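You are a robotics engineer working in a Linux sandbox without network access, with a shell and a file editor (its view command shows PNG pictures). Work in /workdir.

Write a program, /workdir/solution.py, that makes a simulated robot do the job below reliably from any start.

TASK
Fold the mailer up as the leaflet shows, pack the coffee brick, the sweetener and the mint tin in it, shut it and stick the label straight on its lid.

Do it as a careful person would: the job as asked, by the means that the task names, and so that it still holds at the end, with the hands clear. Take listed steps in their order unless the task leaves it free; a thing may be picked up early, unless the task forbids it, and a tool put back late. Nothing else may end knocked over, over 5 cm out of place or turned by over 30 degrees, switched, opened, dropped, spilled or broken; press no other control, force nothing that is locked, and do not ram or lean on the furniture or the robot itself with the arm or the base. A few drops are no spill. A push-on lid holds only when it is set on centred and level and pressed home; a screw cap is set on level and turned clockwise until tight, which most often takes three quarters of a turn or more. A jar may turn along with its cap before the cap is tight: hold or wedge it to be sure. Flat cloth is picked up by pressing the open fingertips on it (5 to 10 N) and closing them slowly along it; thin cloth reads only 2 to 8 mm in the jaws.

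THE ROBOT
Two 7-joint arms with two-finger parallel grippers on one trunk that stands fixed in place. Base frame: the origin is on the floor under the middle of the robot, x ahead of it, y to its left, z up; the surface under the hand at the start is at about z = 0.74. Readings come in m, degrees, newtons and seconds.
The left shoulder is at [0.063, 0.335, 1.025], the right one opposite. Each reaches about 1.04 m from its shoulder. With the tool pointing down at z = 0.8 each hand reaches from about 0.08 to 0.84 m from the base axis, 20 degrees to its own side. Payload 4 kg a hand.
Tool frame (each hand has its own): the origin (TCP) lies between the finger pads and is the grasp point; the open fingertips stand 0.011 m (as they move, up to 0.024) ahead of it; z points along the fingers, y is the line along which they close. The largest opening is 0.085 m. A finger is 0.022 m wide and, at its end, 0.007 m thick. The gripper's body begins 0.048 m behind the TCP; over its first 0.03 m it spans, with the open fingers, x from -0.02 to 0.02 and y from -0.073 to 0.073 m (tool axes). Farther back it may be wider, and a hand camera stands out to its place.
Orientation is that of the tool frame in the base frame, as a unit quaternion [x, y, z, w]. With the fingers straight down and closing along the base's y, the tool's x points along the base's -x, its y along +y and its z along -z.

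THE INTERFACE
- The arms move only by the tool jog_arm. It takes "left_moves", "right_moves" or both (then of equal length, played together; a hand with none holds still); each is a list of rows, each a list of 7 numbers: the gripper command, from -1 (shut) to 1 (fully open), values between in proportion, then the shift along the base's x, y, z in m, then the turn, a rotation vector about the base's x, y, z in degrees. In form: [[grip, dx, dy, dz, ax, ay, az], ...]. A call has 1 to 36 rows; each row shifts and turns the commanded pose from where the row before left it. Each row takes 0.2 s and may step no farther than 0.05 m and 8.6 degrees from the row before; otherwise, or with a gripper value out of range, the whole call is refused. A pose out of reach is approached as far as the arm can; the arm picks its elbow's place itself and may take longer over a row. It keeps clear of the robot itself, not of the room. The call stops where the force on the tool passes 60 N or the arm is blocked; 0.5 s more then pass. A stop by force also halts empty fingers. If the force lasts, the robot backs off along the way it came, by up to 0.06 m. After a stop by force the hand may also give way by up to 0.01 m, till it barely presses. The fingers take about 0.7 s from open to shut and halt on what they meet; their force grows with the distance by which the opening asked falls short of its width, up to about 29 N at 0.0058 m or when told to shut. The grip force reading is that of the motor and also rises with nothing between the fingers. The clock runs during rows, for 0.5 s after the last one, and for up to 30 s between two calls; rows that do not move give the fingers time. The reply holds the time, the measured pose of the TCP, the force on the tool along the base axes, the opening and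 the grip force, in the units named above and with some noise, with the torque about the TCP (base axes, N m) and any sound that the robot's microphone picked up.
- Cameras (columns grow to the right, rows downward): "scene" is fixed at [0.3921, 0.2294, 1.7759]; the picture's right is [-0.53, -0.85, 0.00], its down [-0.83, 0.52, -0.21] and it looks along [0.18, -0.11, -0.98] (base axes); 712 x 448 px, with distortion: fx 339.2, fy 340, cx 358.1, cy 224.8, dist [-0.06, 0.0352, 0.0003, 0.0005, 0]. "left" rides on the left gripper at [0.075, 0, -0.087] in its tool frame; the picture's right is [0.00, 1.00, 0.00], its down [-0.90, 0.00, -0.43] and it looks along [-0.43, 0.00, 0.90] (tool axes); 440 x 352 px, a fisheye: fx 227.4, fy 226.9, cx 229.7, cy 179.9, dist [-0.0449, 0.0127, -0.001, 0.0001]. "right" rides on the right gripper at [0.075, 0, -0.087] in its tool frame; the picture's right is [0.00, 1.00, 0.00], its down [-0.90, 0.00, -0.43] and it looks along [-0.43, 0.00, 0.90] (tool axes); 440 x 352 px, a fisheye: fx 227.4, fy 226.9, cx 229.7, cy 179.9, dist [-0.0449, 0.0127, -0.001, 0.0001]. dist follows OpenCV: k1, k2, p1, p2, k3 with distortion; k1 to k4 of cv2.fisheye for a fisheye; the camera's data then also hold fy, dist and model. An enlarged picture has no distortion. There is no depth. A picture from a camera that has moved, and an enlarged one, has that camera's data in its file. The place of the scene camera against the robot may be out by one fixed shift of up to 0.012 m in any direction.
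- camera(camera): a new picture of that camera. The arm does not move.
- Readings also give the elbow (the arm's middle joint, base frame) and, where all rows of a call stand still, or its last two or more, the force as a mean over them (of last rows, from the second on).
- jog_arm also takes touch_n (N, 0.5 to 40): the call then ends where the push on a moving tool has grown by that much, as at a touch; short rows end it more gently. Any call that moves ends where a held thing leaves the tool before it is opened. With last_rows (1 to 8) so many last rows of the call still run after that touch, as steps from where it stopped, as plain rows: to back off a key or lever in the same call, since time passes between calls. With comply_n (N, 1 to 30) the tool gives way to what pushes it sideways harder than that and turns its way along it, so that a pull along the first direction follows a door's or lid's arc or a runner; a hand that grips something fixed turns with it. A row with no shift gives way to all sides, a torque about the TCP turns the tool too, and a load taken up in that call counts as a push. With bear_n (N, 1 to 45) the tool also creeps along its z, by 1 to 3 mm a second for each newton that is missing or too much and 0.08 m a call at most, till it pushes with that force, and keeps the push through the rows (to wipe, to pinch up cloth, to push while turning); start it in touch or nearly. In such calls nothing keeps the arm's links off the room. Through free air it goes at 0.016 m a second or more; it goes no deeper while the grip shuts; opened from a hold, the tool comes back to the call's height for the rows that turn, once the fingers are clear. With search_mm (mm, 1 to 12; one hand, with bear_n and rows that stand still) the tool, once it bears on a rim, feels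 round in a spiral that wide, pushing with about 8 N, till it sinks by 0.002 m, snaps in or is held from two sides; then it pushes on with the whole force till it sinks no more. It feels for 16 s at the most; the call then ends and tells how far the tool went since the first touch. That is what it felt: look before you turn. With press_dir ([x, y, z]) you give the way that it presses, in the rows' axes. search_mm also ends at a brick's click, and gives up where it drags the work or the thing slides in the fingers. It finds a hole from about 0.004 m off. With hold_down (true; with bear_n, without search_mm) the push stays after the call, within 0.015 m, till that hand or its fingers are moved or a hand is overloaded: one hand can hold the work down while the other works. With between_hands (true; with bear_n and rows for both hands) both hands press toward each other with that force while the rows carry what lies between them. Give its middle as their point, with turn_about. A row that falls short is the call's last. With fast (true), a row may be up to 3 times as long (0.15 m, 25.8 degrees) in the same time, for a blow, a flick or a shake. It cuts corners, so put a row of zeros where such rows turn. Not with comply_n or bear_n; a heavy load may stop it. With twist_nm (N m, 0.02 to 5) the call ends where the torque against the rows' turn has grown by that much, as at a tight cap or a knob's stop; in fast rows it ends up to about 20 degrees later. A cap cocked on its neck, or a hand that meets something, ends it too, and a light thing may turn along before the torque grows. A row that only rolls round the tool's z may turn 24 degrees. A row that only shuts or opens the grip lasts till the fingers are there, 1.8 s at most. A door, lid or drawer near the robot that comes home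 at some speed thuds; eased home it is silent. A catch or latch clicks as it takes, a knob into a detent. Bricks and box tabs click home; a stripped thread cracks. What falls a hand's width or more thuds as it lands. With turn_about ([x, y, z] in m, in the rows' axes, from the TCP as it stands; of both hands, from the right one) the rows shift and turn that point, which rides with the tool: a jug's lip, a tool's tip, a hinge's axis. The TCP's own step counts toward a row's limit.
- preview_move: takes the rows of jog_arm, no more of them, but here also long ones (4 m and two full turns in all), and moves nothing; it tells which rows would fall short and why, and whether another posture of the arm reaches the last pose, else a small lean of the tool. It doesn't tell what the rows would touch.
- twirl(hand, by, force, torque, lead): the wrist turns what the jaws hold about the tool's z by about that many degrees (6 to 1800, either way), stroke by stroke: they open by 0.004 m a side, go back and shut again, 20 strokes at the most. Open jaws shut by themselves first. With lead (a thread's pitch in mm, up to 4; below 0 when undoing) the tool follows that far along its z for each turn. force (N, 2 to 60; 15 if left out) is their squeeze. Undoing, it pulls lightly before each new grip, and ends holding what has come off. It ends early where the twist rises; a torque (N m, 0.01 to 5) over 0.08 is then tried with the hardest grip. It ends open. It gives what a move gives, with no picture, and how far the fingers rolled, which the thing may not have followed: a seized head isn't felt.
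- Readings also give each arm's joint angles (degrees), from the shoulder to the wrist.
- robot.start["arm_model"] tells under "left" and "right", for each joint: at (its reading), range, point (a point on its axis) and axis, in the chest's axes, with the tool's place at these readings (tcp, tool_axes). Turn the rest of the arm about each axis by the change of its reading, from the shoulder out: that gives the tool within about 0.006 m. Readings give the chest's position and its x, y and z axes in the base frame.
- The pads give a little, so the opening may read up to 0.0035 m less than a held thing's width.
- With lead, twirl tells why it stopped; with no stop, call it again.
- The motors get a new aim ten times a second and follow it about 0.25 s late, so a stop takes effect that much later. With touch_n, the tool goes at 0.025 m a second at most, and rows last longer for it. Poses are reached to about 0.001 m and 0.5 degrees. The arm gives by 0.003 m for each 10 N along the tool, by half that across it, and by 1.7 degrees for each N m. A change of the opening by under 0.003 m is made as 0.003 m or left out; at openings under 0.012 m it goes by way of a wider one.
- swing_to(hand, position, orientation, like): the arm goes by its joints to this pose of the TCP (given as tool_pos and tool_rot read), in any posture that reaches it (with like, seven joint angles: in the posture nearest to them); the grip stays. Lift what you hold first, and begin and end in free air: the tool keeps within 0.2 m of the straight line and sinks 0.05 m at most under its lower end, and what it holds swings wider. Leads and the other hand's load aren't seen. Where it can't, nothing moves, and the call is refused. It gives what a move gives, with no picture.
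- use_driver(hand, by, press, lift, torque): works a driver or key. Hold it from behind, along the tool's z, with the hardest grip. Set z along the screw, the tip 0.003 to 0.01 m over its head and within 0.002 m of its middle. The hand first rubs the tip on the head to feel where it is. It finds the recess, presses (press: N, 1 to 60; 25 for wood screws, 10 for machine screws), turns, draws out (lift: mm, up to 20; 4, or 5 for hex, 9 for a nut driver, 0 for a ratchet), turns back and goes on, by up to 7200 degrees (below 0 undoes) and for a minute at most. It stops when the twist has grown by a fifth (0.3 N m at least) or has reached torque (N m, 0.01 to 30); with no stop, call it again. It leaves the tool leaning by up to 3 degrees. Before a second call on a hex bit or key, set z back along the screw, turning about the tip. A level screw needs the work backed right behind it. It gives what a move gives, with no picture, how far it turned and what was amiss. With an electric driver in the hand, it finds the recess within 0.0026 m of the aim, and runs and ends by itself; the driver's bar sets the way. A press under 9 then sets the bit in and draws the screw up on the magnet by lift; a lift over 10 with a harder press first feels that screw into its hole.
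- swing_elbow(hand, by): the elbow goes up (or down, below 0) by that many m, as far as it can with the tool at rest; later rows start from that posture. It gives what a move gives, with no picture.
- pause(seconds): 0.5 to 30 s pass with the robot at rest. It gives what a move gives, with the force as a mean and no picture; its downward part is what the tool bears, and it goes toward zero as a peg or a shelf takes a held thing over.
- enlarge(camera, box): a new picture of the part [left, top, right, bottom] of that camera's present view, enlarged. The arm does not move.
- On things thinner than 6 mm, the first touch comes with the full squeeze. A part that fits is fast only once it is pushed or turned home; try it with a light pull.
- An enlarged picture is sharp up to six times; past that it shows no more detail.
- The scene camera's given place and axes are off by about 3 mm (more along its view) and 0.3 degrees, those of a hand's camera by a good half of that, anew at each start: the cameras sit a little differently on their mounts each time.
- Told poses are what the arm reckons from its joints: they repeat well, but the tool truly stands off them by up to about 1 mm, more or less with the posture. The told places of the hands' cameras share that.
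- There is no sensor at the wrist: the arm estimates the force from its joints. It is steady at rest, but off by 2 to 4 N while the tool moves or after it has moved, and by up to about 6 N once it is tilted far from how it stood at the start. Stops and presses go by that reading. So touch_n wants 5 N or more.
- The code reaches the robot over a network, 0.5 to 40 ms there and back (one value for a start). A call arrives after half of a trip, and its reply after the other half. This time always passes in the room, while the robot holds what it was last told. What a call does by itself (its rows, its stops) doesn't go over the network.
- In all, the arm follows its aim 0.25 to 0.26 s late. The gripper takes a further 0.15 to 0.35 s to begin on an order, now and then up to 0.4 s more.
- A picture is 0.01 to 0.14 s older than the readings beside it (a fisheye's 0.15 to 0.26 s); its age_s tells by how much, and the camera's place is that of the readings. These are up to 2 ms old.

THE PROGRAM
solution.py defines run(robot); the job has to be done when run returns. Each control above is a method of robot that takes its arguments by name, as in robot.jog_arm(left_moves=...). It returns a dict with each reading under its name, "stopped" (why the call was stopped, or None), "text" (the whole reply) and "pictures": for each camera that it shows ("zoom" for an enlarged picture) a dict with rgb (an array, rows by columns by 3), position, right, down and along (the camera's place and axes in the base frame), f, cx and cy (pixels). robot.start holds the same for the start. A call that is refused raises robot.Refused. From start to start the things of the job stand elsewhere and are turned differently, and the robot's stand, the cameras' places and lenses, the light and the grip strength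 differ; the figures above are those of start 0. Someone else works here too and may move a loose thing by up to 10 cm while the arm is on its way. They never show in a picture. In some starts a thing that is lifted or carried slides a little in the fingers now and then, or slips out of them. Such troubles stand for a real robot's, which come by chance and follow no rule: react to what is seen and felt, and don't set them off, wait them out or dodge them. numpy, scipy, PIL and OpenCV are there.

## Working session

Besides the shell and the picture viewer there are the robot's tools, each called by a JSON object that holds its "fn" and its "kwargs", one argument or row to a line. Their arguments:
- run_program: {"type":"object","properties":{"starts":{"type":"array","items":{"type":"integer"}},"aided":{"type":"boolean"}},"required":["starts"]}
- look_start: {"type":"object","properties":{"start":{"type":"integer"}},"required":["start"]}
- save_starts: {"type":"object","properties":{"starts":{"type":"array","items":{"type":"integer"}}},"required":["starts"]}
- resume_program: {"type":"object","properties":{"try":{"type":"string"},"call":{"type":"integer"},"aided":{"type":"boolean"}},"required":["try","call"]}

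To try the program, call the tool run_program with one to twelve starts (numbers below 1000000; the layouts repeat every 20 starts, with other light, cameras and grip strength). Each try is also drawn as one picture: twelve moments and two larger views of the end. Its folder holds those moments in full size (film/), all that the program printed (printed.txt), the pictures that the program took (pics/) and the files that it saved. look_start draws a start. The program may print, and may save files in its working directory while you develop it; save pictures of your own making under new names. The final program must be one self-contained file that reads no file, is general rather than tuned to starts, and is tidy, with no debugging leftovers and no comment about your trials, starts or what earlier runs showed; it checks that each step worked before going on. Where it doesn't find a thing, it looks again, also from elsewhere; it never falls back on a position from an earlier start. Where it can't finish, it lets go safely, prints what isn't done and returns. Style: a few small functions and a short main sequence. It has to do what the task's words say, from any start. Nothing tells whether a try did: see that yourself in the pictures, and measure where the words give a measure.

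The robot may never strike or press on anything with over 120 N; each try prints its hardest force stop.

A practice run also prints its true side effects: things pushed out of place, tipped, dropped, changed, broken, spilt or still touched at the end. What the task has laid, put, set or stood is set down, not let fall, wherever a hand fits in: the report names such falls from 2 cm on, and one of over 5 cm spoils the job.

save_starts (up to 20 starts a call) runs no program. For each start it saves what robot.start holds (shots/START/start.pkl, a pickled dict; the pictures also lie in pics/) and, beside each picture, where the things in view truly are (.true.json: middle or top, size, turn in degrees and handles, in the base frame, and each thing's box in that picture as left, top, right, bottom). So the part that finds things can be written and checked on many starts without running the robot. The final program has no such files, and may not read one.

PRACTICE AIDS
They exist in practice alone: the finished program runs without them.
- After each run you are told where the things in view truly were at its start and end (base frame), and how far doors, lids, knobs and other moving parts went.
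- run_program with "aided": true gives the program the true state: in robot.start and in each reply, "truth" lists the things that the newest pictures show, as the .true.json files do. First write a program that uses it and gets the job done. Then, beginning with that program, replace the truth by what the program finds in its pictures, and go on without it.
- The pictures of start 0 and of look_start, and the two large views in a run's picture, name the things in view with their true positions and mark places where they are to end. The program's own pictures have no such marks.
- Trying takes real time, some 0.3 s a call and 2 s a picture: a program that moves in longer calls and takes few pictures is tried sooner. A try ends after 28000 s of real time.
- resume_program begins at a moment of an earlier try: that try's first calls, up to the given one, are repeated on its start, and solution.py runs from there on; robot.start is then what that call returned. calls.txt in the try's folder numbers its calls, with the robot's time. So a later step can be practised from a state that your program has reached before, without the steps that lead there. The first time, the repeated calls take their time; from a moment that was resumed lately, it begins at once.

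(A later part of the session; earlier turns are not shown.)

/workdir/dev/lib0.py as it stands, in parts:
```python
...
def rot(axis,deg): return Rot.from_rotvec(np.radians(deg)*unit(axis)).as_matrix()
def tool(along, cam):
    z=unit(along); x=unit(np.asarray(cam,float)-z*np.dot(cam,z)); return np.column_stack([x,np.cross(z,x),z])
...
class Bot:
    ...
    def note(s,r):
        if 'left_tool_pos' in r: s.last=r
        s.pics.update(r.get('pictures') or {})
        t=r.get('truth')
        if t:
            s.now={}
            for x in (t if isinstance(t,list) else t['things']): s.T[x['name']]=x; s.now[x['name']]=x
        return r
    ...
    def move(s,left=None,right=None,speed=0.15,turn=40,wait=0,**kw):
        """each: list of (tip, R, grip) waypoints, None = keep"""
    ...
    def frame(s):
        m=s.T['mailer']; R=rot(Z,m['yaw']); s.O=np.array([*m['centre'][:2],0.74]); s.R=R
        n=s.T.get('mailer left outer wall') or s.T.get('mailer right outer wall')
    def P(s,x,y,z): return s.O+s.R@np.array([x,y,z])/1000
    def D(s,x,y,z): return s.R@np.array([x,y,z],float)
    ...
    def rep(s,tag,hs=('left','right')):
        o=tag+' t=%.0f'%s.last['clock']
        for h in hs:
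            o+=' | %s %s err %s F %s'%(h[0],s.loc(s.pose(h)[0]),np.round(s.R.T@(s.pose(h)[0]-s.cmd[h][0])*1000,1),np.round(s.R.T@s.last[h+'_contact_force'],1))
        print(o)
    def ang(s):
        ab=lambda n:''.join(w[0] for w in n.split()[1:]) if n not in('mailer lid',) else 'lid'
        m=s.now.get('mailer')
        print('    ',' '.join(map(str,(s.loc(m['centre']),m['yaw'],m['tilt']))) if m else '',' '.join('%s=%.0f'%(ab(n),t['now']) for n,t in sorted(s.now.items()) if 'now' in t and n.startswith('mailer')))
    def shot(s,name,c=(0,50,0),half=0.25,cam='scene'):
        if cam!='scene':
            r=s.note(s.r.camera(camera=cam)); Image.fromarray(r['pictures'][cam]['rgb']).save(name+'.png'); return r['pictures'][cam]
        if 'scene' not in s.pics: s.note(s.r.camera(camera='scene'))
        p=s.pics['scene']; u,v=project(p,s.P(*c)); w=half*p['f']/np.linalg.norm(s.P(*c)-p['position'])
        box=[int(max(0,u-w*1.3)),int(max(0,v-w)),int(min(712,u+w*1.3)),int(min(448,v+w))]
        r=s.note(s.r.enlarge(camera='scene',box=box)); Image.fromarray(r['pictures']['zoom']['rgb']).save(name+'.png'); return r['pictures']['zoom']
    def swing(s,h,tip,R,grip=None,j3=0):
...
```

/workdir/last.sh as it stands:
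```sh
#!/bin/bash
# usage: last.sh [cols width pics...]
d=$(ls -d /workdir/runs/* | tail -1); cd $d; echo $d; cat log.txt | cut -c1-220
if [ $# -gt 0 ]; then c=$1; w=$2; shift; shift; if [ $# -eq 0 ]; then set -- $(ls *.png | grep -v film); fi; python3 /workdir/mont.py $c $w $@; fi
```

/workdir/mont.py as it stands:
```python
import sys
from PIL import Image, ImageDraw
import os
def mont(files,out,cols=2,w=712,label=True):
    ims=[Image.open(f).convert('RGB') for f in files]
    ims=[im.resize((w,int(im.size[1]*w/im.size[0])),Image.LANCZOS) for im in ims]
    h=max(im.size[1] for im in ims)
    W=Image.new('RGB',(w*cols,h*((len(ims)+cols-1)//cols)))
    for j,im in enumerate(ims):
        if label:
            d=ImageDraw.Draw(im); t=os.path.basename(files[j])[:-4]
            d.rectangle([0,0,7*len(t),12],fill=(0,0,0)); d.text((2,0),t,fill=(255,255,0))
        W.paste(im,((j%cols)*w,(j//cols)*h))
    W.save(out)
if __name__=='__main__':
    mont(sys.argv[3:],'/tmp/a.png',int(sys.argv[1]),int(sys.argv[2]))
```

{"fn": "run_program", "kwargs": {
  "starts": [12],
  "aided": true
}}

```text
start 12: the program ran to its end; ended at 59 s after 36 calls; force stops 0; side effects: none; picture: runs/010_start12/film.png
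truly, at the start (base frame, m): mailer middle [0.539, 0.102, 0.741], turned -83.0 degrees; coffee brick middle [0.475, 0.422, 0.751], turned 156.0 degrees; mailer inside top [0.543, 0.102, 0.743], turned -83.0 degrees; sweetener middle [0.728, 0.353, 0.75], turned -139.0 degrees; mint tin middle [0.823, 0.344, 0.75], turned -29.0 degrees; label middle [0.71, -0.226, 0.815], turned -93.0 degrees; mailer left inner wall middle [0.513, 0.313, 0.741], turned to 0.0 degrees (shut 90.0, open 0.0); mailer left wall top middle [0.518, 0.276, 0.741], turned to 0.0 degrees (shut 90.0, open 0.0); mailer right front ear middle [0.455, -0.039, 0.741], turned to -0.0 degrees (shut 90.0, open 0.0); mailer left outer wall middle [0.522, 0.239, 0.741], turned to 0.0 degrees (shut 90.0, open 0.0); mailer front wall middle [0.439, 0.09, 0.741], turned to 0.0 degrees (shut 90.0, open 0.0); mailer left back ear middle [0.622, 0.243, 0.741], turned to 0.0 degrees (shut 90.0, open 0.0); mailer right outer wall middle [0.555, -0.035, 0.741], turned to 0.0 degrees (shut 90.0, open 0.0); mailer left front ear middle [0.424, 0.219, 0.741], turned to -0.0 degrees (shut 90.0, open 0.0); mailer right wall top middle [0.56, -0.073, 0.741], turned to 0.0 degrees (shut 90.0, open 0.0); mailer right inner wall middle [0.564, -0.11, 0.741], turned to 0.0 degrees (shut 90.0, open 0.0)
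truly, at the end (base frame, m): mailer middle [0.539, 0.102, 0.741], turned -83.0 degrees; coffee brick middle [0.475, 0.422, 0.751], turned 156.0 degrees; mailer inside top [0.543, 0.102, 0.743], turned -83.0 degrees; sweetener middle [0.728, 0.353, 0.75], turned -139.0 degrees; mint tin middle [0.823, 0.344, 0.75], turned -29.0 degrees; label middle [0.71, -0.226, 0.815], turned -93.0 degrees; purple coffee capsule middle [0.495, -0.42, 0.762], turned -90.0 degrees; mailer right inner wall middle [0.564, -0.11, 0.741], turned to 0.0 degrees (shut 90.0, open 0.0); green coffee capsule middle [0.58, -0.42, 0.762], turned -23.0 degrees; mailer right wall top middle [0.56, -0.073, 0.741], turned to 0.0 degrees (shut 90.0, open 0.0); mailer right front ear middle [0.455, -0.039, 0.741], turned to -0.0 degrees (shut 90.0, open 0.0); green coffee capsule middle [0.495, -0.505, 0.762], turned 71.0 degrees; mailer right outer wall middle [0.555, -0.035, 0.741], turned to 0.0 degrees (shut 90.0, open 0.0); mailer left inner wall middle [0.513, 0.313, 0.741], turned to 0.0 degrees (shut 90.0, open 0.0); purple coffee capsule middle [0.58, -0.505, 0.762], turned 4.0 degrees; mailer left wall top middle [0.518, 0.276, 0.741], turned to 0.0 degrees (shut 90.0, open 0.0)
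truly, parts that move: mailer left inner wall turns from 90 (shut) to 0 (open) degrees: 0 at the start, 0 to 0 on the way, 0 at the end; mailer left wall top turns from 90 (shut) to 0 (open) degrees: 0 at the start, 0 to 0 on the way, 0 at the end; mailer right front ear turns from 90 (shut) to 0 (open) degrees: -0 at the start, -0 to -0 on the way, -0 at the end; mailer left outer wall turns from 90 (shut) to 0 (open) degrees: 0 at the start, 0 to 0 on the way, 0 at the end; mailer front wall turns from 90 (shut) to 0 (open) degrees: 0 at the start, 0 to 0 on the way, 0 at the end; mailer left back ear turns from 90 (shut) to 0 (open) degrees: 0 at the start, 0 to 0 on the way, 0 at the end; mailer right outer wall turns from 90 (shut) to 0 (open) degrees: 0 at the start, 0 to 0 on the way, 0 at the end; mailer left front ear turns from 90 (shut) to 0 (open) degrees: -0 at the start, -0 to -0 on the way, -0 at the end
```

```bash
cd /workdir && ./last.sh
```

```text
/workdir/runs/010_start12
   swing right [-4.8, 26.0, -18.0, 107.9, 10.5, 47.7, -18.6]
1 0 n [0. 0. 1.] h 0.00 F [-0.6, 0.4, 8.1]
1 -8 n [ 0.1317 -0.0041  0.9913] h 1.80 F [-1.4, -0.3, 7.7]
1 -16 n [ 0.2735 -0.0023  0.9619] h 3.30 F [-0.4, -2.9, 9.8]
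1 -30 n [ 0.5003 -0.0044  0.8659] h 5.75 F [0.0, -2.2, 7.5]
1 -45 n [ 0.7119 -0.0008  0.7023] h 8.30 F [0.8, -4.2, 7.0]
1 8 n [-0.1356 -0.004   0.9907] h 1.92 F [-1.4, 0.8, 12.2]
1 16 n [-0.2754 -0.0023  0.9613] h 3.31 F [-1.5, 1.7, 12.9]
1 30 n [-0.5041 -0.003   0.8637] h 5.60 F [-2.1, 3.8, 15.8]
0 8 n [-0.0019  0.1396  0.9902] h 0.73 F [-1.9, -0.8, 10.6]
0 16 n [-0.0042  0.2773  0.9608] h 1.42 F [1.1, 1.1, 6.7]
0 25 n [-0.0013  0.4255  0.905 ] h 2.03 F [0.0, -2.4, 7.9]
0 35 n [0.0019 0.5759 0.8175] h 2.79 F [0.8, -3.1, 8.2]
0 -8 n [-0.0001 -0.1337  0.991 ] h 0.61 F [-0.4, 1.9, 12.3]
0 -16 n [-0.0003 -0.2735  0.9619] h 1.40 F [-1.6, 1.1, 12.6]
0 -25 n [-0.0009 -0.4255  0.905 ] h 2.03 F [-1.9, 2.4, 13.6]
0 -35 n [-0.0019 -0.5759  0.8175] h 2.59 F [-1.6, 2.1, 14.5]
0 0 n [0. 0. 1.] h 0.30 F [-1.6, 0.1, 14.7]
```

```bash
cd /workdir && cat > dev/e1.py <<'EOF'
def run(robot):
    b=Bot(robot); b.frame(); P,D=b.P,b.D
    x=30
    b.swing('left',P(-60,40,150),tool(D(0.5,-0.2,-1),D(-1,0,0)),-1)
    RR=tool(D(0,0,-1),D(0,-1,0))
    b.move(left=(P(x,45,30),),right=(P(x,-152,60),RR,-1)); b.rep('above')
    b.move(left=(P(x,45,12),),right=(P(x,-152,4),)); 
    b.move(left=(P(x,45,-10),),speed=0.02,touch_n=6); b.rep('touchL')
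    r=b.move(left=(b.cmd['left'][0]+D(-0.002,-0.004,0),),wait=3,bear_n=30,hold_down=True,press_dir=[0,0,-1]); b.rep('hold')
    b.move(right=[(P(x,-152,-1),),(P(x,-146,-1),)],speed=0.02,wait=1); b.rep('z',['right'])
    k=8
    b.move(right=(P(x,-146+k,-1),),speed=0.02,wait=1); b.rep('push'); b.ang()
    def arc(a):
        t=np.radians(a); return (P(x,-66.5-11.3-(68.5-k)*np.cos(t),(68.5-k)*np.sin(t)),)
    b.move(right=[arc(a) for a in (6,14,24,35,45)],speed=0.2); b.rep('arc'); b.shot('a'); b.ang()
    b.move(right=[(P(x,-160,45),)],speed=0.03); b.rep('off'); b.shot('b'); b.ang()
    for a in (60,90,110,130):
        t=np.radians(a); z=25
        y=-66.5-11.3-z/np.tan(t) if a<=90 else -66.5-11.3-50/np.tan(t)
        b.move(right=[(P(x,-160,10),),(P(x,-110,10),),(P(x,-66.5-11.3-25/np.tan(np.radians(min(a,90))),25),),(P(x,y,25 if a<=90 else 50),)],speed=0.06,wait=1); b.rep('fold%d'%a); b.ang()
        b.move(right=[(P(x,-140,25),)],speed=0.04); b.rep('off'); b.ang()
    b.note(robot.pause(seconds=20)); b.ang()
    b.shot('d'); b.ang()
EOF
cat dev/lib0.py dev/e1.py > solution.py
```

```text
(no output)
```

{"fn": "run_program", "kwargs": {
  "starts": [12],
  "aided": true
}}

```text
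start 12: the program ran to its end; ended at 63 s after 22 calls; force stops 0; side effects: parcel is still touched; picture: runs/011_start12/film.png
truly, at the start (base frame, m): mailer middle [0.539, 0.102, 0.741], turned -83.0 degrees; coffee brick middle [0.475, 0.422, 0.751], turned 156.0 degrees; mailer inside top [0.543, 0.102, 0.743], turned -83.0 degrees; sweetener middle [0.728, 0.353, 0.75], turned -139.0 degrees; mint tin middle [0.823, 0.344, 0.75], turned -29.0 degrees; label middle [0.71, -0.226, 0.815], turned -93.0 degrees; mailer left inner wall middle [0.513, 0.313, 0.741], turned to 0.0 degrees (shut 90.0, open 0.0); mailer left wall top middle [0.518, 0.276, 0.741], turned to 0.0 degrees (shut 90.0, open 0.0); mailer right front ear middle [0.455, -0.039, 0.741], turned to -0.0 degrees (shut 90.0, open 0.0); mailer left outer wall middle [0.522, 0.239, 0.741], turned to 0.0 degrees (shut 90.0, open 0.0); mailer front wall middle [0.439, 0.09, 0.741], turned to 0.0 degrees (shut 90.0, open 0.0); mailer left back ear middle [0.622, 0.243, 0.741], turned to 0.0 degrees (shut 90.0, open 0.0); mailer right outer wall middle [0.555, -0.035, 0.741], turned to 0.0 degrees (shut 90.0, open 0.0); mailer left front ear middle [0.424, 0.219, 0.741], turned to -0.0 degrees (shut 90.0, open 0.0); mailer right wall top middle [0.56, -0.073, 0.741], turned to 0.0 degrees (shut 90.0, open 0.0); mailer right inner wall middle [0.564, -0.11, 0.741], turned to 0.0 degrees (shut 90.0, open 0.0)
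truly, at the end (base frame, m): mailer middle [0.581, 0.109, 0.741], turned -83.0 degrees; coffee brick middle [0.475, 0.422, 0.751], turned 156.0 degrees; mailer inside top [0.585, 0.109, 0.743], turned -83.0 degrees; sweetener middle [0.728, 0.353, 0.75], turned -139.0 degrees; mint tin middle [0.823, 0.344, 0.75], turned -29.0 degrees; label middle [0.71, -0.226, 0.815], turned -93.0 degrees; mailer back wall middle [0.682, 0.121, 0.742], turned to 0.1 degrees (shut 90.0, open 0.0); mailer front wall middle [0.482, 0.096, 0.746], turned to 8.2 degrees (shut 90.0, open 0.0); mailer right outer wall middle [0.599, -0.028, 0.742], turned to 0.6 degrees (shut 90.0, open 0.0); mailer right front ear middle [0.499, -0.033, 0.746], turned to 0.4 degrees (shut 90.0, open 0.0); mailer right back ear middle [0.697, -0.008, 0.742], turned to 0.8 degrees (shut 90.0, open 0.0); mailer left outer wall middle [0.564, 0.246, 0.742], turned to 0.6 degrees (shut 90.0, open 0.0); mailer right wall top middle [0.604, -0.066, 0.742], turned to -0.1 degrees (shut 90.0, open 0.0); mailer left back ear middle [0.664, 0.25, 0.742], turned to 0.5 degrees (shut 90.0, open 0.0); mailer left front ear middle [0.466, 0.225, 0.746], turned to 0.1 degrees (shut 90.0, open 0.0); mailer lid middle [0.78, 0.134, 0.742], turned to -0.2 degrees (shut 90.0, open 0.0)
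truly, parts that move: mailer left inner wall turns from 90 (shut) to 0 (open) degrees: 0 at the start, 0 to 0 on the way, 0 at the end; mailer left wall top turns from 90 (shut) to 0 (open) degrees: 0 at the start, 0 to 0 on the way, 0 at the end; mailer right front ear turns from 90 (shut) to 0 (open) degrees: -0 at the start, -0 to 0.5 on the way, 0.4 at the end; mailer left outer wall turns from 90 (shut) to 0 (open) degrees: 0 at the start, 0 to 0.6 on the way, 0.6 at the end; mailer front wall turns from 90 (shut) to 0 (open) degrees: 0 at the start, 0 to 19.2 on the way, 8.2 at the end; mailer left back ear turns from 90 (shut) to 0 (open) degrees: 0 at the start, 0 to 0.5 on the way, 0.5 at the end; mailer right outer wall turns from 90 (shut) to 0 (open) degrees: 0 at the start, 0 to 0.6 on the way, 0.6 at the end; mailer left front ear turns from 90 (shut) to 0 (open) degrees: -0 at the start, -0 to 0.1 on the way, 0.1 at the end
```

```bash
cd /workdir && ./last.sh 3 500
```

```text
/workdir/runs/011_start12
   swing left [30.1, 52.0, 58.5, 79.7, -64.1, 94.1, -65.9]
above t=9 | l [30.4 45.7 30.2] err [0.4 0.7 0.2] F [-1.1 -0.6 -1.7] | r [  29.8 -152.2   59.6] err [-0.2 -0.2 -0.4] F [0.4 1.2 0.1]
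   STOP stopped in row 4 (left hand): the force on the tool changed by as much as was asked; the c
touchL t=11 | l [30.1 45.   8.6] err [0. 0. 0.] F [ 0.6 -1.7 -0.5] | r [  30.2 -151.9    3.8] err [ 0.2  0.1 -0.2] F [0.4 2.2 0.2]
hold t=13 | l [29.6 44.7  7.4] err [0. 0. 0.] F [-2.  -5.1 29. ] | r [  30.2 -152.3    4. ] err [ 0.2 -0.3  0. ] F [0.5 2.2 0.2]
z t=14 | r [  29.  -147.5    0.3] err [-1.  -1.5  1.3] F [ 0.7 -1.7  3.3]
push t=15 | l [29.6 44.8  7.4] err [0.  0.1 0. ] F [-2.2 -5.  30.2] | r [  29.2 -146.8    0.5] err [-0.8 -8.8  1.5] F [  0.9 -12.5   6.6]
     [0. 0. 1.] -83.0 0 bw=0 fw=-0 lbe=0 lfe=-0 low=0 lid=-0 rbe=0 rfe=0 row=0 rwt=-0
arc t=17 | l [29.8 48.3  7.4] err [ 0.3  3.6 -0. ] F [-1.7 -0.1 29. ] | r [  30.1 -121.2   42.7] err [ 0.1 -0.7 -0.1] F [ 1.3  1.5 -1.9]
     [0.5 4.  1. ] -83.0 0 bw=0 fw=7 lbe=0 lfe=-0 low=0 lid=-0 rbe=0 rfe=0 row=0 rwt=0
off t=19 | l [29.8 48.3  7.4] err [ 0.3  3.6 -0. ] F [-1.5 -0.  28.7] | r [  30.1 -160.4   45.4] err [ 0.1 -0.4  0.4] F [-0.5  2.5 -1.1]
     [0.5 4.  1. ] -83.0 0 bw=0 fw=7 lbe=0 lfe=-0 low=0 lid=-0 rbe=0 rfe=0 row=0 rwt=0
fold60 t=22 | l [27.9 56.   7.7] err [-1.6 11.4  0.3] F [-2.5 11.1 29.8] | r [ 30.5 -92.4  24.6] err [ 0.5 -0.2 -0.4] F [-0.6  1.7 -1.9]
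     [-0.9 33.4  1. ] -82.0 0 bw=0 fw=9 lbe=0 lfe=0 low=0 lid=-0 rbe=1 rfe=0 row=1 rwt=-0
off t=24 | l [27.9 55.9  7.7] err [-1.7 11.2  0.3] F [-2.5 10.9 29.8] | r [  30.8 -140.5   24.8] err [ 0.8 -0.5 -0.2] F [-1.9  3.2 -0.4]
     [-0.9 33.4  1. ] -82.0 0 bw=0 fw=9 lbe=0 lfe=0 low=0 lid=-0 rbe=1 rfe=0 row=1 rwt=-0
fold90 t=27 | l [27.6 57.3  7.7] err [-2.  12.7  0.3] F [-2.3 15.1 30. ] | r [ 29.2 -97.6  22.8] err [ -0.8 -19.8  -2.2] F [  4.1 -24.7   5.2]
     [-1.6 44.5  1. ] -83.0 0 bw=0 fw=19 lbe=0 lfe=0 low=1 lid=-0 rbe=1 rfe=0 row=1 rwt=-0
off t=29 | l [27.6 56.7  7.7] err [-1.9 12.   0.3] F [-2.5 12.9 31.8] | r [  30.4 -140.4   25.1] err [ 0.4 -0.4  0.1] F [-1.4  2.1  0. ]
     [-1.6 44.5  1. ] -83.0 0 bw=0 fw=8 lbe=0 lfe=0 low=1 lid=-0 rbe=1 rfe=0 row=1 rwt=-0
fold110 t=33 | l [27.6 56.4  8. ] err [-1.9 11.7  0.5] F [-2.1 12.3 31.2] | r [ 30.6 -59.7  49.4] err [ 0.6 -0.1 -0.6] F [ 0.4  2.  -1.4]
     [-1.6 44.5  1. ] -83.0 0 bw=0 fw=8 lbe=0 lfe=0 low=1 lid=-0 rbe=1 rfe=0 row=1 rwt=-0
off t=36 | l [27.7 56.3  8. ] err [-1.9 11.6  0.5] F [-2.1 12.1 31.3] | r [  30.  -140.9   23.9] err [ 0.  -0.9 -1.1] F [ 0.1  2.5 -0.5]
     [-1.7 43.5  1. ] -83.0 0 bw=0 fw=8 lbe=0 lfe=0 low=1 lid=-0 rbe=1 rfe=0 row=1 rwt=-0
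fold130 t=39 | l [27.7 56.2  8. ] err [-1.9 11.5  0.5] F [-2.3 11.8 31.7] | r [ 31.1 -36.3  49.1] err [ 1.1 -0.5 -0.9] F [-0.9  0.4 -0.8]
     [-1.7 43.5  1. ] -83.0 0 bw=0 fw=8 lbe=0 lfe=0 low=1 lid=-0 rbe=1 rfe=0 row=1 rwt=-0
off t=43 | l [27.6 55.9  7.9] err [-1.9 11.3  0.5] F [-2.  11.8 31.8] | r [  30.3 -141.1   24.1] err [ 0.3 -1.1 -0.9] F [ 0.9  2.9 -0.5]
     [-1.7 43.5  1. ] -83.0 0 bw=0 fw=8 lbe=0 lfe=0 low=1 lid=-0 rbe=1 rfe=0 row=1 rwt=-0
     [-1.8 42.5  1. ] -83.0 0 bw=0 fw=8 lbe=0 lfe=0 low=1 lid=-0 rbe=1 rfe=0 row=1 rwt=-0
     [-1.8 42.5  1. ] -83.0 0 bw=0 fw=8 lbe=0 lfe=0 low=1 lid=-0 rbe=1 rfe=0 row=1 rwt=-0
```

```bash
cd /workdir && cat > dev/e1.py <<'EOF'
def run(robot):
    b=Bot(robot); b.frame(); P,D=b.P,b.D
    x=30
    b.swing('left',P(-60,40,150),tool(D(0.5,-0.2,-1),D(-1,0,0)),-1)
    RR=tool(D(0,0,-1),D(0,-1,0))
    b.move(left=(P(x,45,30),),right=(P(x,-152,60),RR,-1)); b.rep('above')
    b.move(left=(P(x,45,12),),right=(P(x,-152,4),)); 
    b.move(left=(P(x,45,-10),),speed=0.02,touch_n=6); b.rep('touchL')
    r=b.move(left=(b.cmd['left'][0]+D(-0.002,-0.008,0),),wait=3,bear_n=35,hold_down=True,press_dir=[0,0,-1]); b.rep('hold')
    b.move(right=[(P(x,-152,-0.5),),(P(x,-146,-0.5),)],speed=0.02,wait=1); b.rep('z',['right'])
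    k=12
    b.move(right=(P(x,-146+k,-0.5),),speed=0.02,wait=1); b.rep('push'); b.ang()
    def arc(a):
        t=np.radians(a); return (P(x,-66.5-11.3-68.5*np.cos(t)+k,68.5*np.sin(t)),)
    for a in (6,14,22,30):
        b.move(right=[arc(a)],speed=0.2); b.rep('arc%d'%a); b.ang()
    b.move(right=[(P(x,-160,34),)],speed=0.03); b.rep('off'); b.shot('b'); b.ang()
    for a in (60,90,110,130):
        t=np.radians(a); z=25
        y=-66.5-11.3-z/np.tan(t) if a<=90 else -66.5-11.3-50/np.tan(t)
        b.move(right=[(P(x,-150,5),),(P(x,-140,5),),(P(x,-125,25),),(P(x,-66.5-11.3-25/np.tan(np.radians(min(a,90))),25),),(P(x,y,25 if a<=90 else 50),)],speed=0.06,wait=1); b.rep('fold%d'%a); b.ang()
        b.move(right=[(P(x,-140,25),)],speed=0.04); b.rep('off',['right']); b.ang()
    b.note(robot.pause(seconds=20)); b.ang()
    b.shot('d'); b.ang()
EOF
cat dev/lib0.py dev/e1.py > solution.py
```

```text
(no output)
```

{"fn": "run_program", "kwargs": {
  "starts": [12],
  "aided": true
}}

```text
start 12: the program ran to its end; ended at 64 s after 24 calls; force stops 0; side effects: parcel is still touched; picture: runs/012_start12/film.png
truly, at the start (base frame, m): mailer middle [0.539, 0.102, 0.741], turned -83.0 degrees; coffee brick middle [0.475, 0.422, 0.751], turned 156.0 degrees; mailer inside top [0.543, 0.102, 0.743], turned -83.0 degrees; sweetener middle [0.728, 0.353, 0.75], turned -139.0 degrees; mint tin middle [0.823, 0.344, 0.75], turned -29.0 degrees; label middle [0.71, -0.226, 0.815], turned -93.0 degrees; mailer left inner wall middle [0.513, 0.313, 0.741], turned to 0.0 degrees (shut 90.0, open 0.0); mailer left wall top middle [0.518, 0.276, 0.741], turned to 0.0 degrees (shut 90.0, open 0.0); mailer right front ear middle [0.455, -0.039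, 0.741], turned to -0.0 degrees (shut 90.0, open 0.0); mailer left outer wall middle [0.522, 0.239, 0.741], turned to 0.0 degrees (shut 90.0, open 0.0); mailer front wall middle [0.439, 0.09, 0.741], turned to 0.0 degrees (shut 90.0, open 0.0); mailer left back ear middle [0.622, 0.243, 0.741], turned to 0.0 degrees (shut 90.0, open 0.0); mailer right outer wall middle [0.555, -0.035, 0.741], turned to 0.0 degrees (shut 90.0, open 0.0); mailer left front ear middle [0.424, 0.219, 0.741], turned to -0.0 degrees (shut 90.0, open 0.0); mailer right wall top middle [0.56, -0.073, 0.741], turned to 0.0 degrees (shut 90.0, open 0.0); mailer right inner wall middle [0.564, -0.11, 0.741], turned to 0.0 degrees (shut 90.0, open 0.0)
truly, at the end (base frame, m): mailer middle [0.562, 0.106, 0.741], turned -82.0 degrees; coffee brick middle [0.475, 0.422, 0.751], turned 156.0 degrees; mailer inside top [0.566, 0.107, 0.743], turned -82.0 degrees; sweetener middle [0.728, 0.353, 0.75], turned -139.0 degrees; mint tin middle [0.823, 0.344, 0.75], turned -29.0 degrees; label middle [0.71, -0.226, 0.815], turned -93.0 degrees; mailer back wall middle [0.663, 0.12, 0.742], turned to 0.2 degrees (shut 90.0, open 0.0); mailer front wall middle [0.463, 0.093, 0.747], turned to 9.4 degrees (shut 90.0, open 0.0); mailer right outer wall middle [0.581, -0.031, 0.742], turned to 0.5 degrees (shut 90.0, open 0.0); mailer right front ear middle [0.481, -0.036, 0.747], turned to 0.1 degrees (shut 90.0, open 0.0); mailer right back ear middle [0.678, -0.009, 0.742], turned to 0.7 degrees (shut 90.0, open 0.0); mailer right wall top middle [0.586, -0.068, 0.742], turned to -0.0 degrees (shut 90.0, open 0.0); mailer left outer wall middle [0.544, 0.243, 0.742], turned to 0.2 degrees (shut 90.0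, open 0.0); mailer left back ear middle [0.644, 0.248, 0.742], turned to 0.3 degrees (shut 90.0, open 0.0); mailer lid middle [0.761, 0.133, 0.742], turned to -0.2 degrees (shut 90.0, open 0.0); mailer left front ear middle [0.447, 0.222, 0.747], turned to -0.1 degrees (shut 90.0, open 0.0)
truly, parts that move: mailer left inner wall turns from 90 (shut) to 0 (open) degrees: 0 at the start, 0 to 0 on the way, 0 at the end; mailer left wall top turns from 90 (shut) to 0 (open) degrees: 0 at the start, 0 to 0 on the way, 0 at the end; mailer right front ear turns from 90 (shut) to 0 (open) degrees: -0 at the start, -0 to 0.1 on the way, 0.1 at the end; mailer left outer wall turns from 90 (shut) to 0 (open) degrees: 0 at the start, 0 to 0.2 on the way, 0.2 at the end; mailer front wall turns from 90 (shut) to 0 (open) degrees: 0 at the start, 0 to 28.3 on the way, 9.4 at the end; mailer left back ear turns from 90 (shut) to 0 (open) degrees: 0 at the start, 0 to 0.3 on the way, 0.3 at the end; mailer right outer wall turns from 90 (shut) to 0 (open) degrees: 0 at the start, 0 to 0.6 on the way, 0.5 at the end; mailer left front ear turns from 90 (shut) to 0 (open) degrees: -0 at the start, -0.1 to -0 on the way, -0.1 at the end
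```

```bash
cd /workdir && ./last.sh 2 600
```

```text
/workdir/runs/012_start12
   swing left [30.1, 52.0, 58.4, 79.6, -64.0, 94.0, -66.2]
above t=9 | l [30.2 44.8 29.9] err [ 0.2 -0.2 -0.1] F [-0.9 -0.6  0.3] | r [  29.3 -152.1   59.2] err [-0.7 -0.1 -0.8] F [1.  1.4 0.3]
   STOP stopped in row 3 (left hand): the force on the tool changed by as much as was asked; the c
touchL t=11 | l [30.7 45.1  8.6] err [0. 0. 0.] F [ 0.4 -1.5 -0.1] | r [  30.1 -152.     4.1] err [ 0.1 -0.   0.1] F [-0.2  1.7 -0.5]
hold t=13 | l [28.9 41.9  7.5] err [0. 0. 0.] F [-4.6 -4.6 32.4] | r [  30.1 -152.5    4.3] err [ 0.1 -0.5  0.3] F [-0.2  1.6 -0.4]
z t=14 | r [  30.  -148.6    0.3] err [-0.  -2.6  0.8] F [ 1.  -2.7  2. ]
push t=15 | l [28.8 45.1  7.4] err [-0.1  3.2 -0.1] F [-3.4 -0.1 33.9] | r [  29.5 -145.2    0.5] err [ -0.5 -11.2   1. ] F [  0.5 -15.3   5.8]
     [-0.9  1.1  1. ] -83.0 0 bw=0 fw=-0 lbe=0 lfe=0 low=0 lid=-0 rbe=0 rfe=0 row=0 rwt=-0
arc6 t=16 | l [28.8 45.2  7.4] err [-0.1  3.3 -0.1] F [-3.6 -0.4 34.2] | r [  29.6 -144.8    4.3] err [ -0.4 -10.9  -2.9] F [  0.5 -13.   -1.9]
     [-0.9  1.1  1. ] -83.0 0 bw=0 fw=3 lbe=0 lfe=0 low=0 lid=-0 rbe=0 rfe=0 row=0 rwt=-0
arc14 t=17 | l [28.8 45.4  7.4] err [-0.1  3.5 -0.1] F [-3.2 -0.1 34. ] | r [  29.9 -143.6   13.4] err [ -0.1 -11.3  -3.2] F [  1.4 -12.4  -2.8]
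     [-0.7  2.1  1. ] -83.0 0 bw=0 fw=11 lbe=0 lfe=0 low=0 lid=-0 rbe=0 rfe=0 row=0 rwt=-0
arc22 t=18 | l [28.7 45.8  7.4] err [-0.1  3.9 -0.1] F [-2.7  0.7 33.6] | r [  30.3 -140.9   22.4] err [  0.3 -11.6  -3.3] F [  1.2 -14.   -0.7]
     [-0.7  2.1  1. ] -83.0 0 bw=0 fw=18 lbe=0 lfe=0 low=0 lid=-0 rbe=0 rfe=0 row=0 rwt=-0
arc30 t=18 | l [28.8 45.9  7.4] err [-0.1  4.  -0.1] F [-2.6  0.6 33.7] | r [  30.2 -136.3   33.3] err [  0.2 -11.2  -0.9] F [  2.  -13.9   0.7]
     [-0.7  2.1  1. ] -83.0 0 bw=0 fw=28 lbe=0 lfe=0 low=0 lid=-0 rbe=0 rfe=0 row=0 rwt=-0
off t=20 | l [28.8 45.9  7.4] err [-0.1  4.  -0.1] F [-3.   0.5 34.2] | r [  30.  -160.8   34.6] err [ 0.  -0.8  0.6] F [-0.7  1.6 -1.6]
     [-0.7  2.1  1. ] -83.0 0 bw=0 fw=8 lbe=0 lfe=0 low=0 lid=-0 rbe=0 rfe=0 row=0 rwt=-0
fold60 t=23 | l [27.  55.2  7.6] err [-1.8 13.3  0.1] F [-3.6 15.2 33.7] | r [  29.9 -113.4   24.9] err [ -0.1 -21.1  -0.1] F [  5.1 -28.9   8.8]
     [-1.8 26.4  1. ] -82.0 0 bw=0 fw=26 lbe=0 lfe=-0 low=0 lid=-0 rbe=1 rfe=0 row=1 rwt=-0
off t=25 | r [  30.7 -140.8   25.1] err [ 0.7 -0.8  0.1] F [-1.1  1.7 -0.2]
     [-1.9 25.4  1. ] -82.0 0 bw=0 fw=9 lbe=0 lfe=-0 low=0 lid=-0 rbe=1 rfe=0 row=0 rwt=-0
fold90 t=28 | l [27.3 54.3  7.6] err [-1.6 12.4  0.1] F [-4.  13.2 35.4] | r [ 30.8 -78.5  25.8] err [ 0.8 -0.7  0.8] F [-1.3  1.4 -0.9]
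     [-1.9 25.4  1. ] -82.0 0 bw=0 fw=9 lbe=0 lfe=-0 low=0 lid=-0 rbe=1 rfe=0 row=0 rwt=-0
off t=30 | r [  30.5 -140.3   26.1] err [ 0.5 -0.3  1.1] F [-2.9 -1.   0.3]
     [-1.9 25.4  1. ] -82.0 0 bw=0 fw=9 lbe=0 lfe=-0 low=0 lid=-0 rbe=1 rfe=0 row=0 rwt=-0
fold110 t=33 | l [27.3 54.   7.6] err [-1.5 12.1  0.1] F [-4.1 12.6 35.8] | r [ 30.1 -60.1  50.8] err [ 0.1 -0.5  0.8] F [-1.4  2.9 -1.2]
     [-1.9 25.4  1. ] -82.0 0 bw=0 fw=9 lbe=0 lfe=-0 low=0 lid=-0 rbe=1 rfe=0 row=0 rwt=-0
off t=36 | r [  30.4 -141.7   25.4] err [ 0.4 -1.7  0.4] F [-0.7  2.1 -0.5]
     [-2.  24.4  1. ] -82.0 0 bw=0 fw=9 lbe=0 lfe=-0 low=0 lid=-0 rbe=1 rfe=0 row=0 rwt=-0
fold130 t=40 | l [27.4 53.6  7.5] err [-1.5 11.7 -0.1] F [-3.9 12.3 35.9] | r [ 31.3 -37.7  50.5] err [ 1.3 -1.9  0.5] F [-1.1  0.7 -0.8]
     [-2.  24.4  1. ] -82.0 0 bw=0 fw=9 lbe=0 lfe=-0 low=0 lid=-0 rbe=1 rfe=0 row=0 rwt=-0
off t=43 | r [  30.7 -142.1   25.2] err [ 0.7 -2.1  0.2] F [ 0.8  1.5 -1.2]
     [-2.  24.4  1. ] -82.0 0 bw=0 fw=9 lbe=0 lfe=-0 low=0 lid=-0 rbe=1 rfe=0 row=0 rwt=-0
     [-1.2 23.3  1. ] -82.0 0 bw=0 fw=9 lbe=0 lfe=-0 low=0 lid=-0 rbe=1 rfe=0 row=0 rwt=-0
     [-1.2 23.3  1. ] -82.0 0 bw=0 fw=9 lbe=0 lfe=-0 low=0 lid=-0 rbe=1 rfe=0 row=0 rwt=-0
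```

```bash
cd /workdir && cat > dev/e1.py <<'EOF'
def run(robot):
    b=Bot(robot); b.frame(); P,D=b.P,b.D
    x=30
    b.swing('left',P(-60,40,150),tool(D(0.5,-0.2,-1),D(-1,0,0)),-1)
    RR=tool(D(0,0,-1),D(0,-1,0))
    b.move(left=[(P(x,45,30),),(P(x,45,12),)],right=[(P(x,-152,60),RR,-1),(P(x,-152,4),)]); 
    b.move(left=(P(x,45,-10),),speed=0.02,touch_n=6); b.rep('touchL')
    r=b.move(left=(b.cmd['left'][0]+D(-0.002,-0.008,0),),wait=3,bear_n=35,hold_down=True,press_dir=[0,0,-1]); b.rep('hold')
    def arc(a,k,dz=0):
        t=np.radians(a); return (P(x,-66.5-11.3-68.5*np.cos(t)+k,68.5*np.sin(t)+dz),)
    b.move(right=[(P(x,-152,-0.5),),(P(x,-146,-0.5),),(P(x,-134,-0.5),)],speed=0.03,wait=1); b.rep('push'); b.ang()
    b.move(right=[arc(a,12) for a in (6,14,22,30,38)],speed=0.2); b.rep('arc'); b.ang()
    b.move(right=[(P(x,-155,40),)],speed=0.1); b.rep('off'); b.shot('b'); b.ang()
    b.move(right=[(P(x,-155,3),),(P(x,-135,3),)],speed=0.06); b.rep('second'); b.ang()
    for a in (25,35,45,55):
        b.move(right=[arc(a,8,-12)],speed=0.1); b.rep('arc%d'%a,['right']); b.ang()
    for a in (60,90,110,130,150):
        t=np.radians(a); z=45 if a<=90 else 55*np.sin(t)
        y=-66.5-11.3-z/np.tan(t)
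        w=[(P(x,-66.5-11.3,45),)] if a>90 else []
        b.move(right=w+[(P(x,y,z),)],speed=0.06,wait=2); b.rep('fold%d'%a,['right']); b.ang()
        b.move(right=[(P(x,-150+a*0.3,30),)],speed=0.05); b.rep('off',['right']); b.ang()
        b.move(right=[(P(x,-150+a*0.4,45),)],speed=0.05)
    b.note(robot.pause(seconds=20)); b.ang()
    b.shot('d'); b.ang()
EOF
cat dev/lib0.py dev/e1.py > solution.py
```

```text
(no output)
```

{"fn": "run_program", "kwargs": {
  "starts": [12],
  "aided": true
}}

```text
start 12: the program ran to its end; ended at 67 s after 31 calls; force stops 1, the hardest at 60 N; side effects: parcel is still touched; parcel front is still touched; picture: runs/013_start12/film.png
truly, at the start (base frame, m): mailer middle [0.539, 0.102, 0.741], turned -83.0 degrees; coffee brick middle [0.475, 0.422, 0.751], turned 156.0 degrees; mailer inside top [0.543, 0.102, 0.743], turned -83.0 degrees; sweetener middle [0.728, 0.353, 0.75], turned -139.0 degrees; mint tin middle [0.823, 0.344, 0.75], turned -29.0 degrees; label middle [0.71, -0.226, 0.815], turned -93.0 degrees; mailer left inner wall middle [0.513, 0.313, 0.741], turned to 0.0 degrees (shut 90.0, open 0.0); mailer left wall top middle [0.518, 0.276, 0.741], turned to 0.0 degrees (shut 90.0, open 0.0); mailer right front ear middle [0.455, -0.039, 0.741], turned to -0.0 degrees (shut 90.0, open 0.0); mailer left outer wall middle [0.522, 0.239, 0.741], turned to 0.0 degrees (shut 90.0, open 0.0); mailer front wall middle [0.439, 0.09, 0.741], turned to 0.0 degrees (shut 90.0, open 0.0); mailer left back ear middle [0.622, 0.243, 0.741], turned to 0.0 degrees (shut 90.0, open 0.0); mailer right outer wall middle [0.555, -0.035, 0.741], turned to 0.0 degrees (shut 90.0, open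 0.0); mailer left front ear middle [0.424, 0.219, 0.741], turned to -0.0 degrees (shut 90.0, open 0.0); mailer right wall top middle [0.56, -0.073, 0.741], turned to 0.0 degrees (shut 90.0, open 0.0); mailer right inner wall middle [0.564, -0.11, 0.741], turned to 0.0 degrees (shut 90.0, open 0.0)
truly, at the end (base frame, m): mailer middle [0.55, 0.103, 0.741], turned -83.0 degrees; coffee brick middle [0.475, 0.422, 0.751], turned 156.0 degrees; mailer inside top [0.554, 0.104, 0.743], turned -83.0 degrees; sweetener middle [0.728, 0.353, 0.75], turned -139.0 degrees; mint tin middle [0.823, 0.344, 0.75], turned -29.0 degrees; label middle [0.71, -0.226, 0.815], turned -93.0 degrees; mailer front wall middle [0.473, 0.094, 0.774], turned to 71.5 degrees (shut 90.0, open 0.0); mailer back wall middle [0.65, 0.115, 0.741], turned to 0.0 degrees (shut 90.0, open 0.0); mailer right front ear middle [0.489, -0.035, 0.773], turned to -0.3 degrees (shut 90.0, open 0.0); mailer right outer wall middle [0.567, -0.034, 0.742], turned to 0.1 degrees (shut 90.0, open 0.0); mailer right back ear middle [0.665, -0.014, 0.742], turned to 0.4 degrees (shut 90.0, open 0.0); mailer left back ear middle [0.633, 0.244, 0.742], turned to 0.6 degrees (shut 90.0, open 0.0); mailer right wall top middle [0.571, -0.071, 0.742], turned to -0.1 degrees (shut 90.0, open 0.0); mailer left outer wall middle [0.533, 0.24, 0.742], turned to 0.0 degrees (shut 90.0, open 0.0); mailer left front ear middle [0.458, 0.223, 0.773], turned to -0.6 degrees (shut 90.0, open 0.0); mailer lid middle [0.749, 0.127, 0.741], turned to -0.0 degrees (shut 90.0, open 0.0)
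truly, parts that move: mailer left inner wall turns from 90 (shut) to 0 (open) degrees: 0 at the start, 0 to 0 on the way, 0 at the end; mailer left wall top turns from 90 (shut) to 0 (open) degrees: 0 at the start, 0 to 0 on the way, 0 at the end; mailer right front ear turns from 90 (shut) to 0 (open) degrees: -0 at the start, -0.3 to -0 on the way, -0.3 at the end; mailer left outer wall turns from 90 (shut) to 0 (open) degrees: 0 at the start, 0 to 0.1 on the way, 0 at the end; mailer front wall turns from 90 (shut) to 0 (open) degrees: 0 at the start, 0 to 132.7 on the way, 71.5 at the end; mailer left back ear turns from 90 (shut) to 0 (open) degrees: 0 at the start, 0 to 0.6 on the way, 0.6 at the end; mailer right outer wall turns from 90 (shut) to 0 (open) degrees: 0 at the start, 0 to 0.2 on the way, 0.1 at the end; mailer left front ear turns from 90 (shut) to 0 (open) degrees: -0 at the start, -0.6 to -0 on the way, -0.6 at the end
```

```bash
cd /workdir && ./last.sh 2 600 | sed 's/ l[bfio][ew]=[-0-9]*//g; s/ r[bfiow][ewt]=[-0-9]*//g'
```

```text
/workdir/runs/013_start12
   swing left [30.4, 52.1, 58.8, 79.6, -64.1, 94.1, -66.1]
   STOP stopped in row 4 (left hand): the force on the tool changed by as much as was asked; the c
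touchL t=11 | l [30.1 45.3  8.3] err [0. 0. 0.] F [0.2 0.2 0.7] | r [  30.1 -152.2    4.3] err [ 0.1 -0.2  0.3] F [ 0.3  2.  -0.6]
hold t=13 | l [29.1 42.2  7.8] err [0. 0. 0.] F [-5.1 -1.3 30.9] | r [  30.1 -152.6    4.4] err [ 0.1 -0.6  0.4] F [ 0.2  1.9 -0.5]
push t=14 | l [29.2 43.7  7.5] err [ 0.1  1.5 -0.3] F [-5.2  0.4 33.4] | r [  29.5 -146.5    0.8] err [ -0.5 -12.5   1.3] F [  2.4 -16.1   6.1]
     [0. 0. 1.] -83.0 0 bw=0 fw=-0 lid=-0
arc t=16 | l [29.4 45.   7.7] err [ 0.3  2.8 -0.1] F [-4.5  1.5 34.2] | r [  30.  -131.7   42.7] err [ -0.  -12.    0.5] F [  1.7 -15.2   6.6]
     [0.1 1.  1. ] -83.0 0 bw=0 fw=38 lid=-0
off t=17 | l [29.4 44.9  7.7] err [ 0.3  2.7 -0.1] F [-4.4  1.1 34.9] | r [  30.6 -155.6   41. ] err [ 0.6 -0.6  1. ] F [ 0.6  1.9 -1.4]
     [0.1 1.  1. ] -83.0 0 bw=0 fw=13 lid=-0
second t=19 | l [29.4 44.9  7.7] err [ 0.3  2.7 -0.1] F [-4.4  1.6 34.4] | r [  30.3 -143.8    2.7] err [ 0.3 -8.8 -0.3] F [  1.5 -10.6   1.3]
     [0.1 1.  1. ] -83.0 0 bw=0 fw=12 lid=-0
arc25 t=20 | r [  30.1 -139.8   16. ] err [ 0.1 -7.9 -0.9] F [ 2.  -9.6  0. ]
     [0.1 1.  1. ] -83.0 0 bw=0 fw=24 lid=-0
arc35 t=20 | r [  30.2 -133.9   26.7] err [ 0.2 -7.9 -0.6] F [ 0.7 -9.1  3.6]
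     [0.1 1.  1. ] -83.0 0 bw=0 fw=34 lid=-0
arc45 t=21 | r [  30.3 -125.4   37.4] err [ 0.3 -7.2  1. ] F [ 3.1 -8.9  4.8]
     [0.1 1.  1. ] -83.0 0 bw=0 fw=46 lid=-0
arc55 t=22 | r [  29.4 -113.2   45.5] err [-0.6 -4.1  1.4] F [ 2.8 -5.1  3. ]
     [0.1 1.  1. ] -83.0 0 bw=0 fw=59 lid=-0
fold60 t=23 | r [  29.7 -107.7   45.7] err [-0.3 -3.9  0.7] F [ 1.5 -4.1  2.9]
     [0.1 1.  1. ] -83.0 0 bw=0 fw=64 lid=-0
off t=24 | r [  30.6 -133.    30.3] err [ 0.6 -1.   0.3] F [-1.8 -0.2 -0.9]
     [0.1 1.  1. ] -83.0 0 bw=0 fw=36 lid=-0
fold90 t=27 | r [ 29.9 -79.4  45.5] err [-0.1 -1.6  0.5] F [ 0.  -2.2  0.4]
     [0.1 1.  1. ] -83.0 0 bw=0 fw=89 lid=-0
off t=29 | r [  30.8 -123.6   29.8] err [ 0.8 -0.6 -0.2] F [-1.4  0.9 -0.2]
     [0.1 1.  1. ] -83.0 0 bw=0 fw=48 lid=-0
fold110 t=32 | r [ 31.  -60.8  50.5] err [ 1.  -1.8 -1.2] F [-2.1 -3.7 -0.6]
     [0.1 1.  1. ] -83.0 0 bw=0 fw=110 lid=-0
off t=34 | r [  30.7 -115.9   29.9] err [ 0.7  1.1 -0.1] F [ 0.4  2.5 -1.5]
     [0.1 1.  1. ] -83.0 0 bw=0 fw=56 lid=-0
fold130 t=37 | r [ 30.7 -43.6  40.5] err [ 0.7 -1.2 -1.6] F [0.2 0.1 0.2]
     [0.1 1.  1. ] -83.0 0 bw=0 fw=132 lid=-0
off t=39 | r [  30.9 -110.2   29.8] err [ 0.9  0.8 -0.2] F [-0.8  0.8 -0.6]
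     [0.1 1.  1. ] -83.0 0 bw=0 fw=67 lid=-0
   STOP stopped in row 9 (left hand): the force on the tool passed its limit at 60 N (the readings
fold150 t=43 | r [ 29.4 -43.1  31.1] err [0. 0. 0.] F [1.  0.6 3.6]
     [ 0.2 10.   1. ] -83.0 0 bw=0 fw=133 lid=-0
off t=45 | r [  30.4 -105.5   28. ] err [ 0.4 -0.5 -2. ] F [ 0.7  1.8 -0.2]
     [ 0.3 11.   1. ] -83.0 0 bw=0 fw=71 lid=0
     [ 0.3 11.   1. ] -83.0 0 bw=0 fw=72 lid=-0
     [ 0.3 11.   1. ] -83.0 0 bw=0 fw=72 lid=-0
```

```bash
cd /workdir && python3 - <<'EOF'
s=open('dev/lib0.py').read()
s=s.replace("for n,t in sorted(s.now.items()) if 'now' in t and n.startswith('mailer')))","for n,t in sorted(s.now.items()) if 'now' in t and n.startswith('mailer') and abs(t['now'])>1.5))")
open('dev/lib0.py','w').write(s)
EOF
cat runs/013_start12/calls.txt | head -20 | tr '\n' ';'
cat > dev/e1.py <<'EOF'
def run(robot):
    b=Bot(robot); b.O=np.array([0.539,0.102,0.74]); b.R=rot(Z,-83); P,D=b.P,b.D
    x=30
    b.move(right=(P(x,-130,30),),speed=0.05)
    b.move(left=[(P(29,42,30),),(P(-45,30,30),tool(D(0.7,-0.1,-1),D(-1,0,0))),(P(-45,30,10),)]); 
    r=b.move(left=(None,),wait=3,bear_n=30,hold_down=True,press_dir=[0,0,-1]); b.rep('hold')
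    x=50
    b.note(robot.camera(camera='scene')); b.ang()
    def at(a,r=52):
        t=np.radians(a); return (P(x,-66.5-11.3-r*np.cos(t)-1.2*np.sin(t),1.2+r*np.sin(t)-1.2*np.cos(t)),)
    for a,hold in ((90,0),(110,0),(110,0),(110,20),(130,0),(130,0),(130,0),(130,20),(150,0),(160,0),(170,0),(177,0),(177,10)):
        b.move(right=[(P(x,-150,30),),(P(x,-100,45),)]+[at(t) for t in list(range(90,a,15))+[a]],speed=0.1,wait=1)
        if hold: b.note(robot.pause(seconds=hold))
        b.rep('fold%d %d'%(a,hold),['right']); b.ang()
        b.move(right=[at(t) for t in list(range(a,89,-15))]+[(P(x,-100,45),),(P(x,-150,30),)],speed=0.1,wait=2); b.ang()
    b.note(robot.pause(seconds=30)); b.ang()
    b.shot('d'); b.ang()
EOF
cat dev/lib0.py dev/e1.py > solution.py
```

```text
1 4.9 s swing_to;2 7.1 s jog_arm;3 10.1 s jog_arm;4 11.3 s jog_arm;5 12.7 s jog_arm;6 14.2 s jog_arm;7 15.7 s jog_arm;8 16.6 s jog_arm;9 16.7 s enlarge;10 18.8 s jog_arm;11 19.5 s jog_arm;12 20.2 s jog_arm;13 20.9 s jog_arm;14 21.7 s jog_arm;15 22.8 s jog_arm;16 24.1 s jog_arm;17 25.0 s jog_arm;18 26.9 s jog_arm;19 29.2 s jog_arm;20 30.1 s jog_arm;
```

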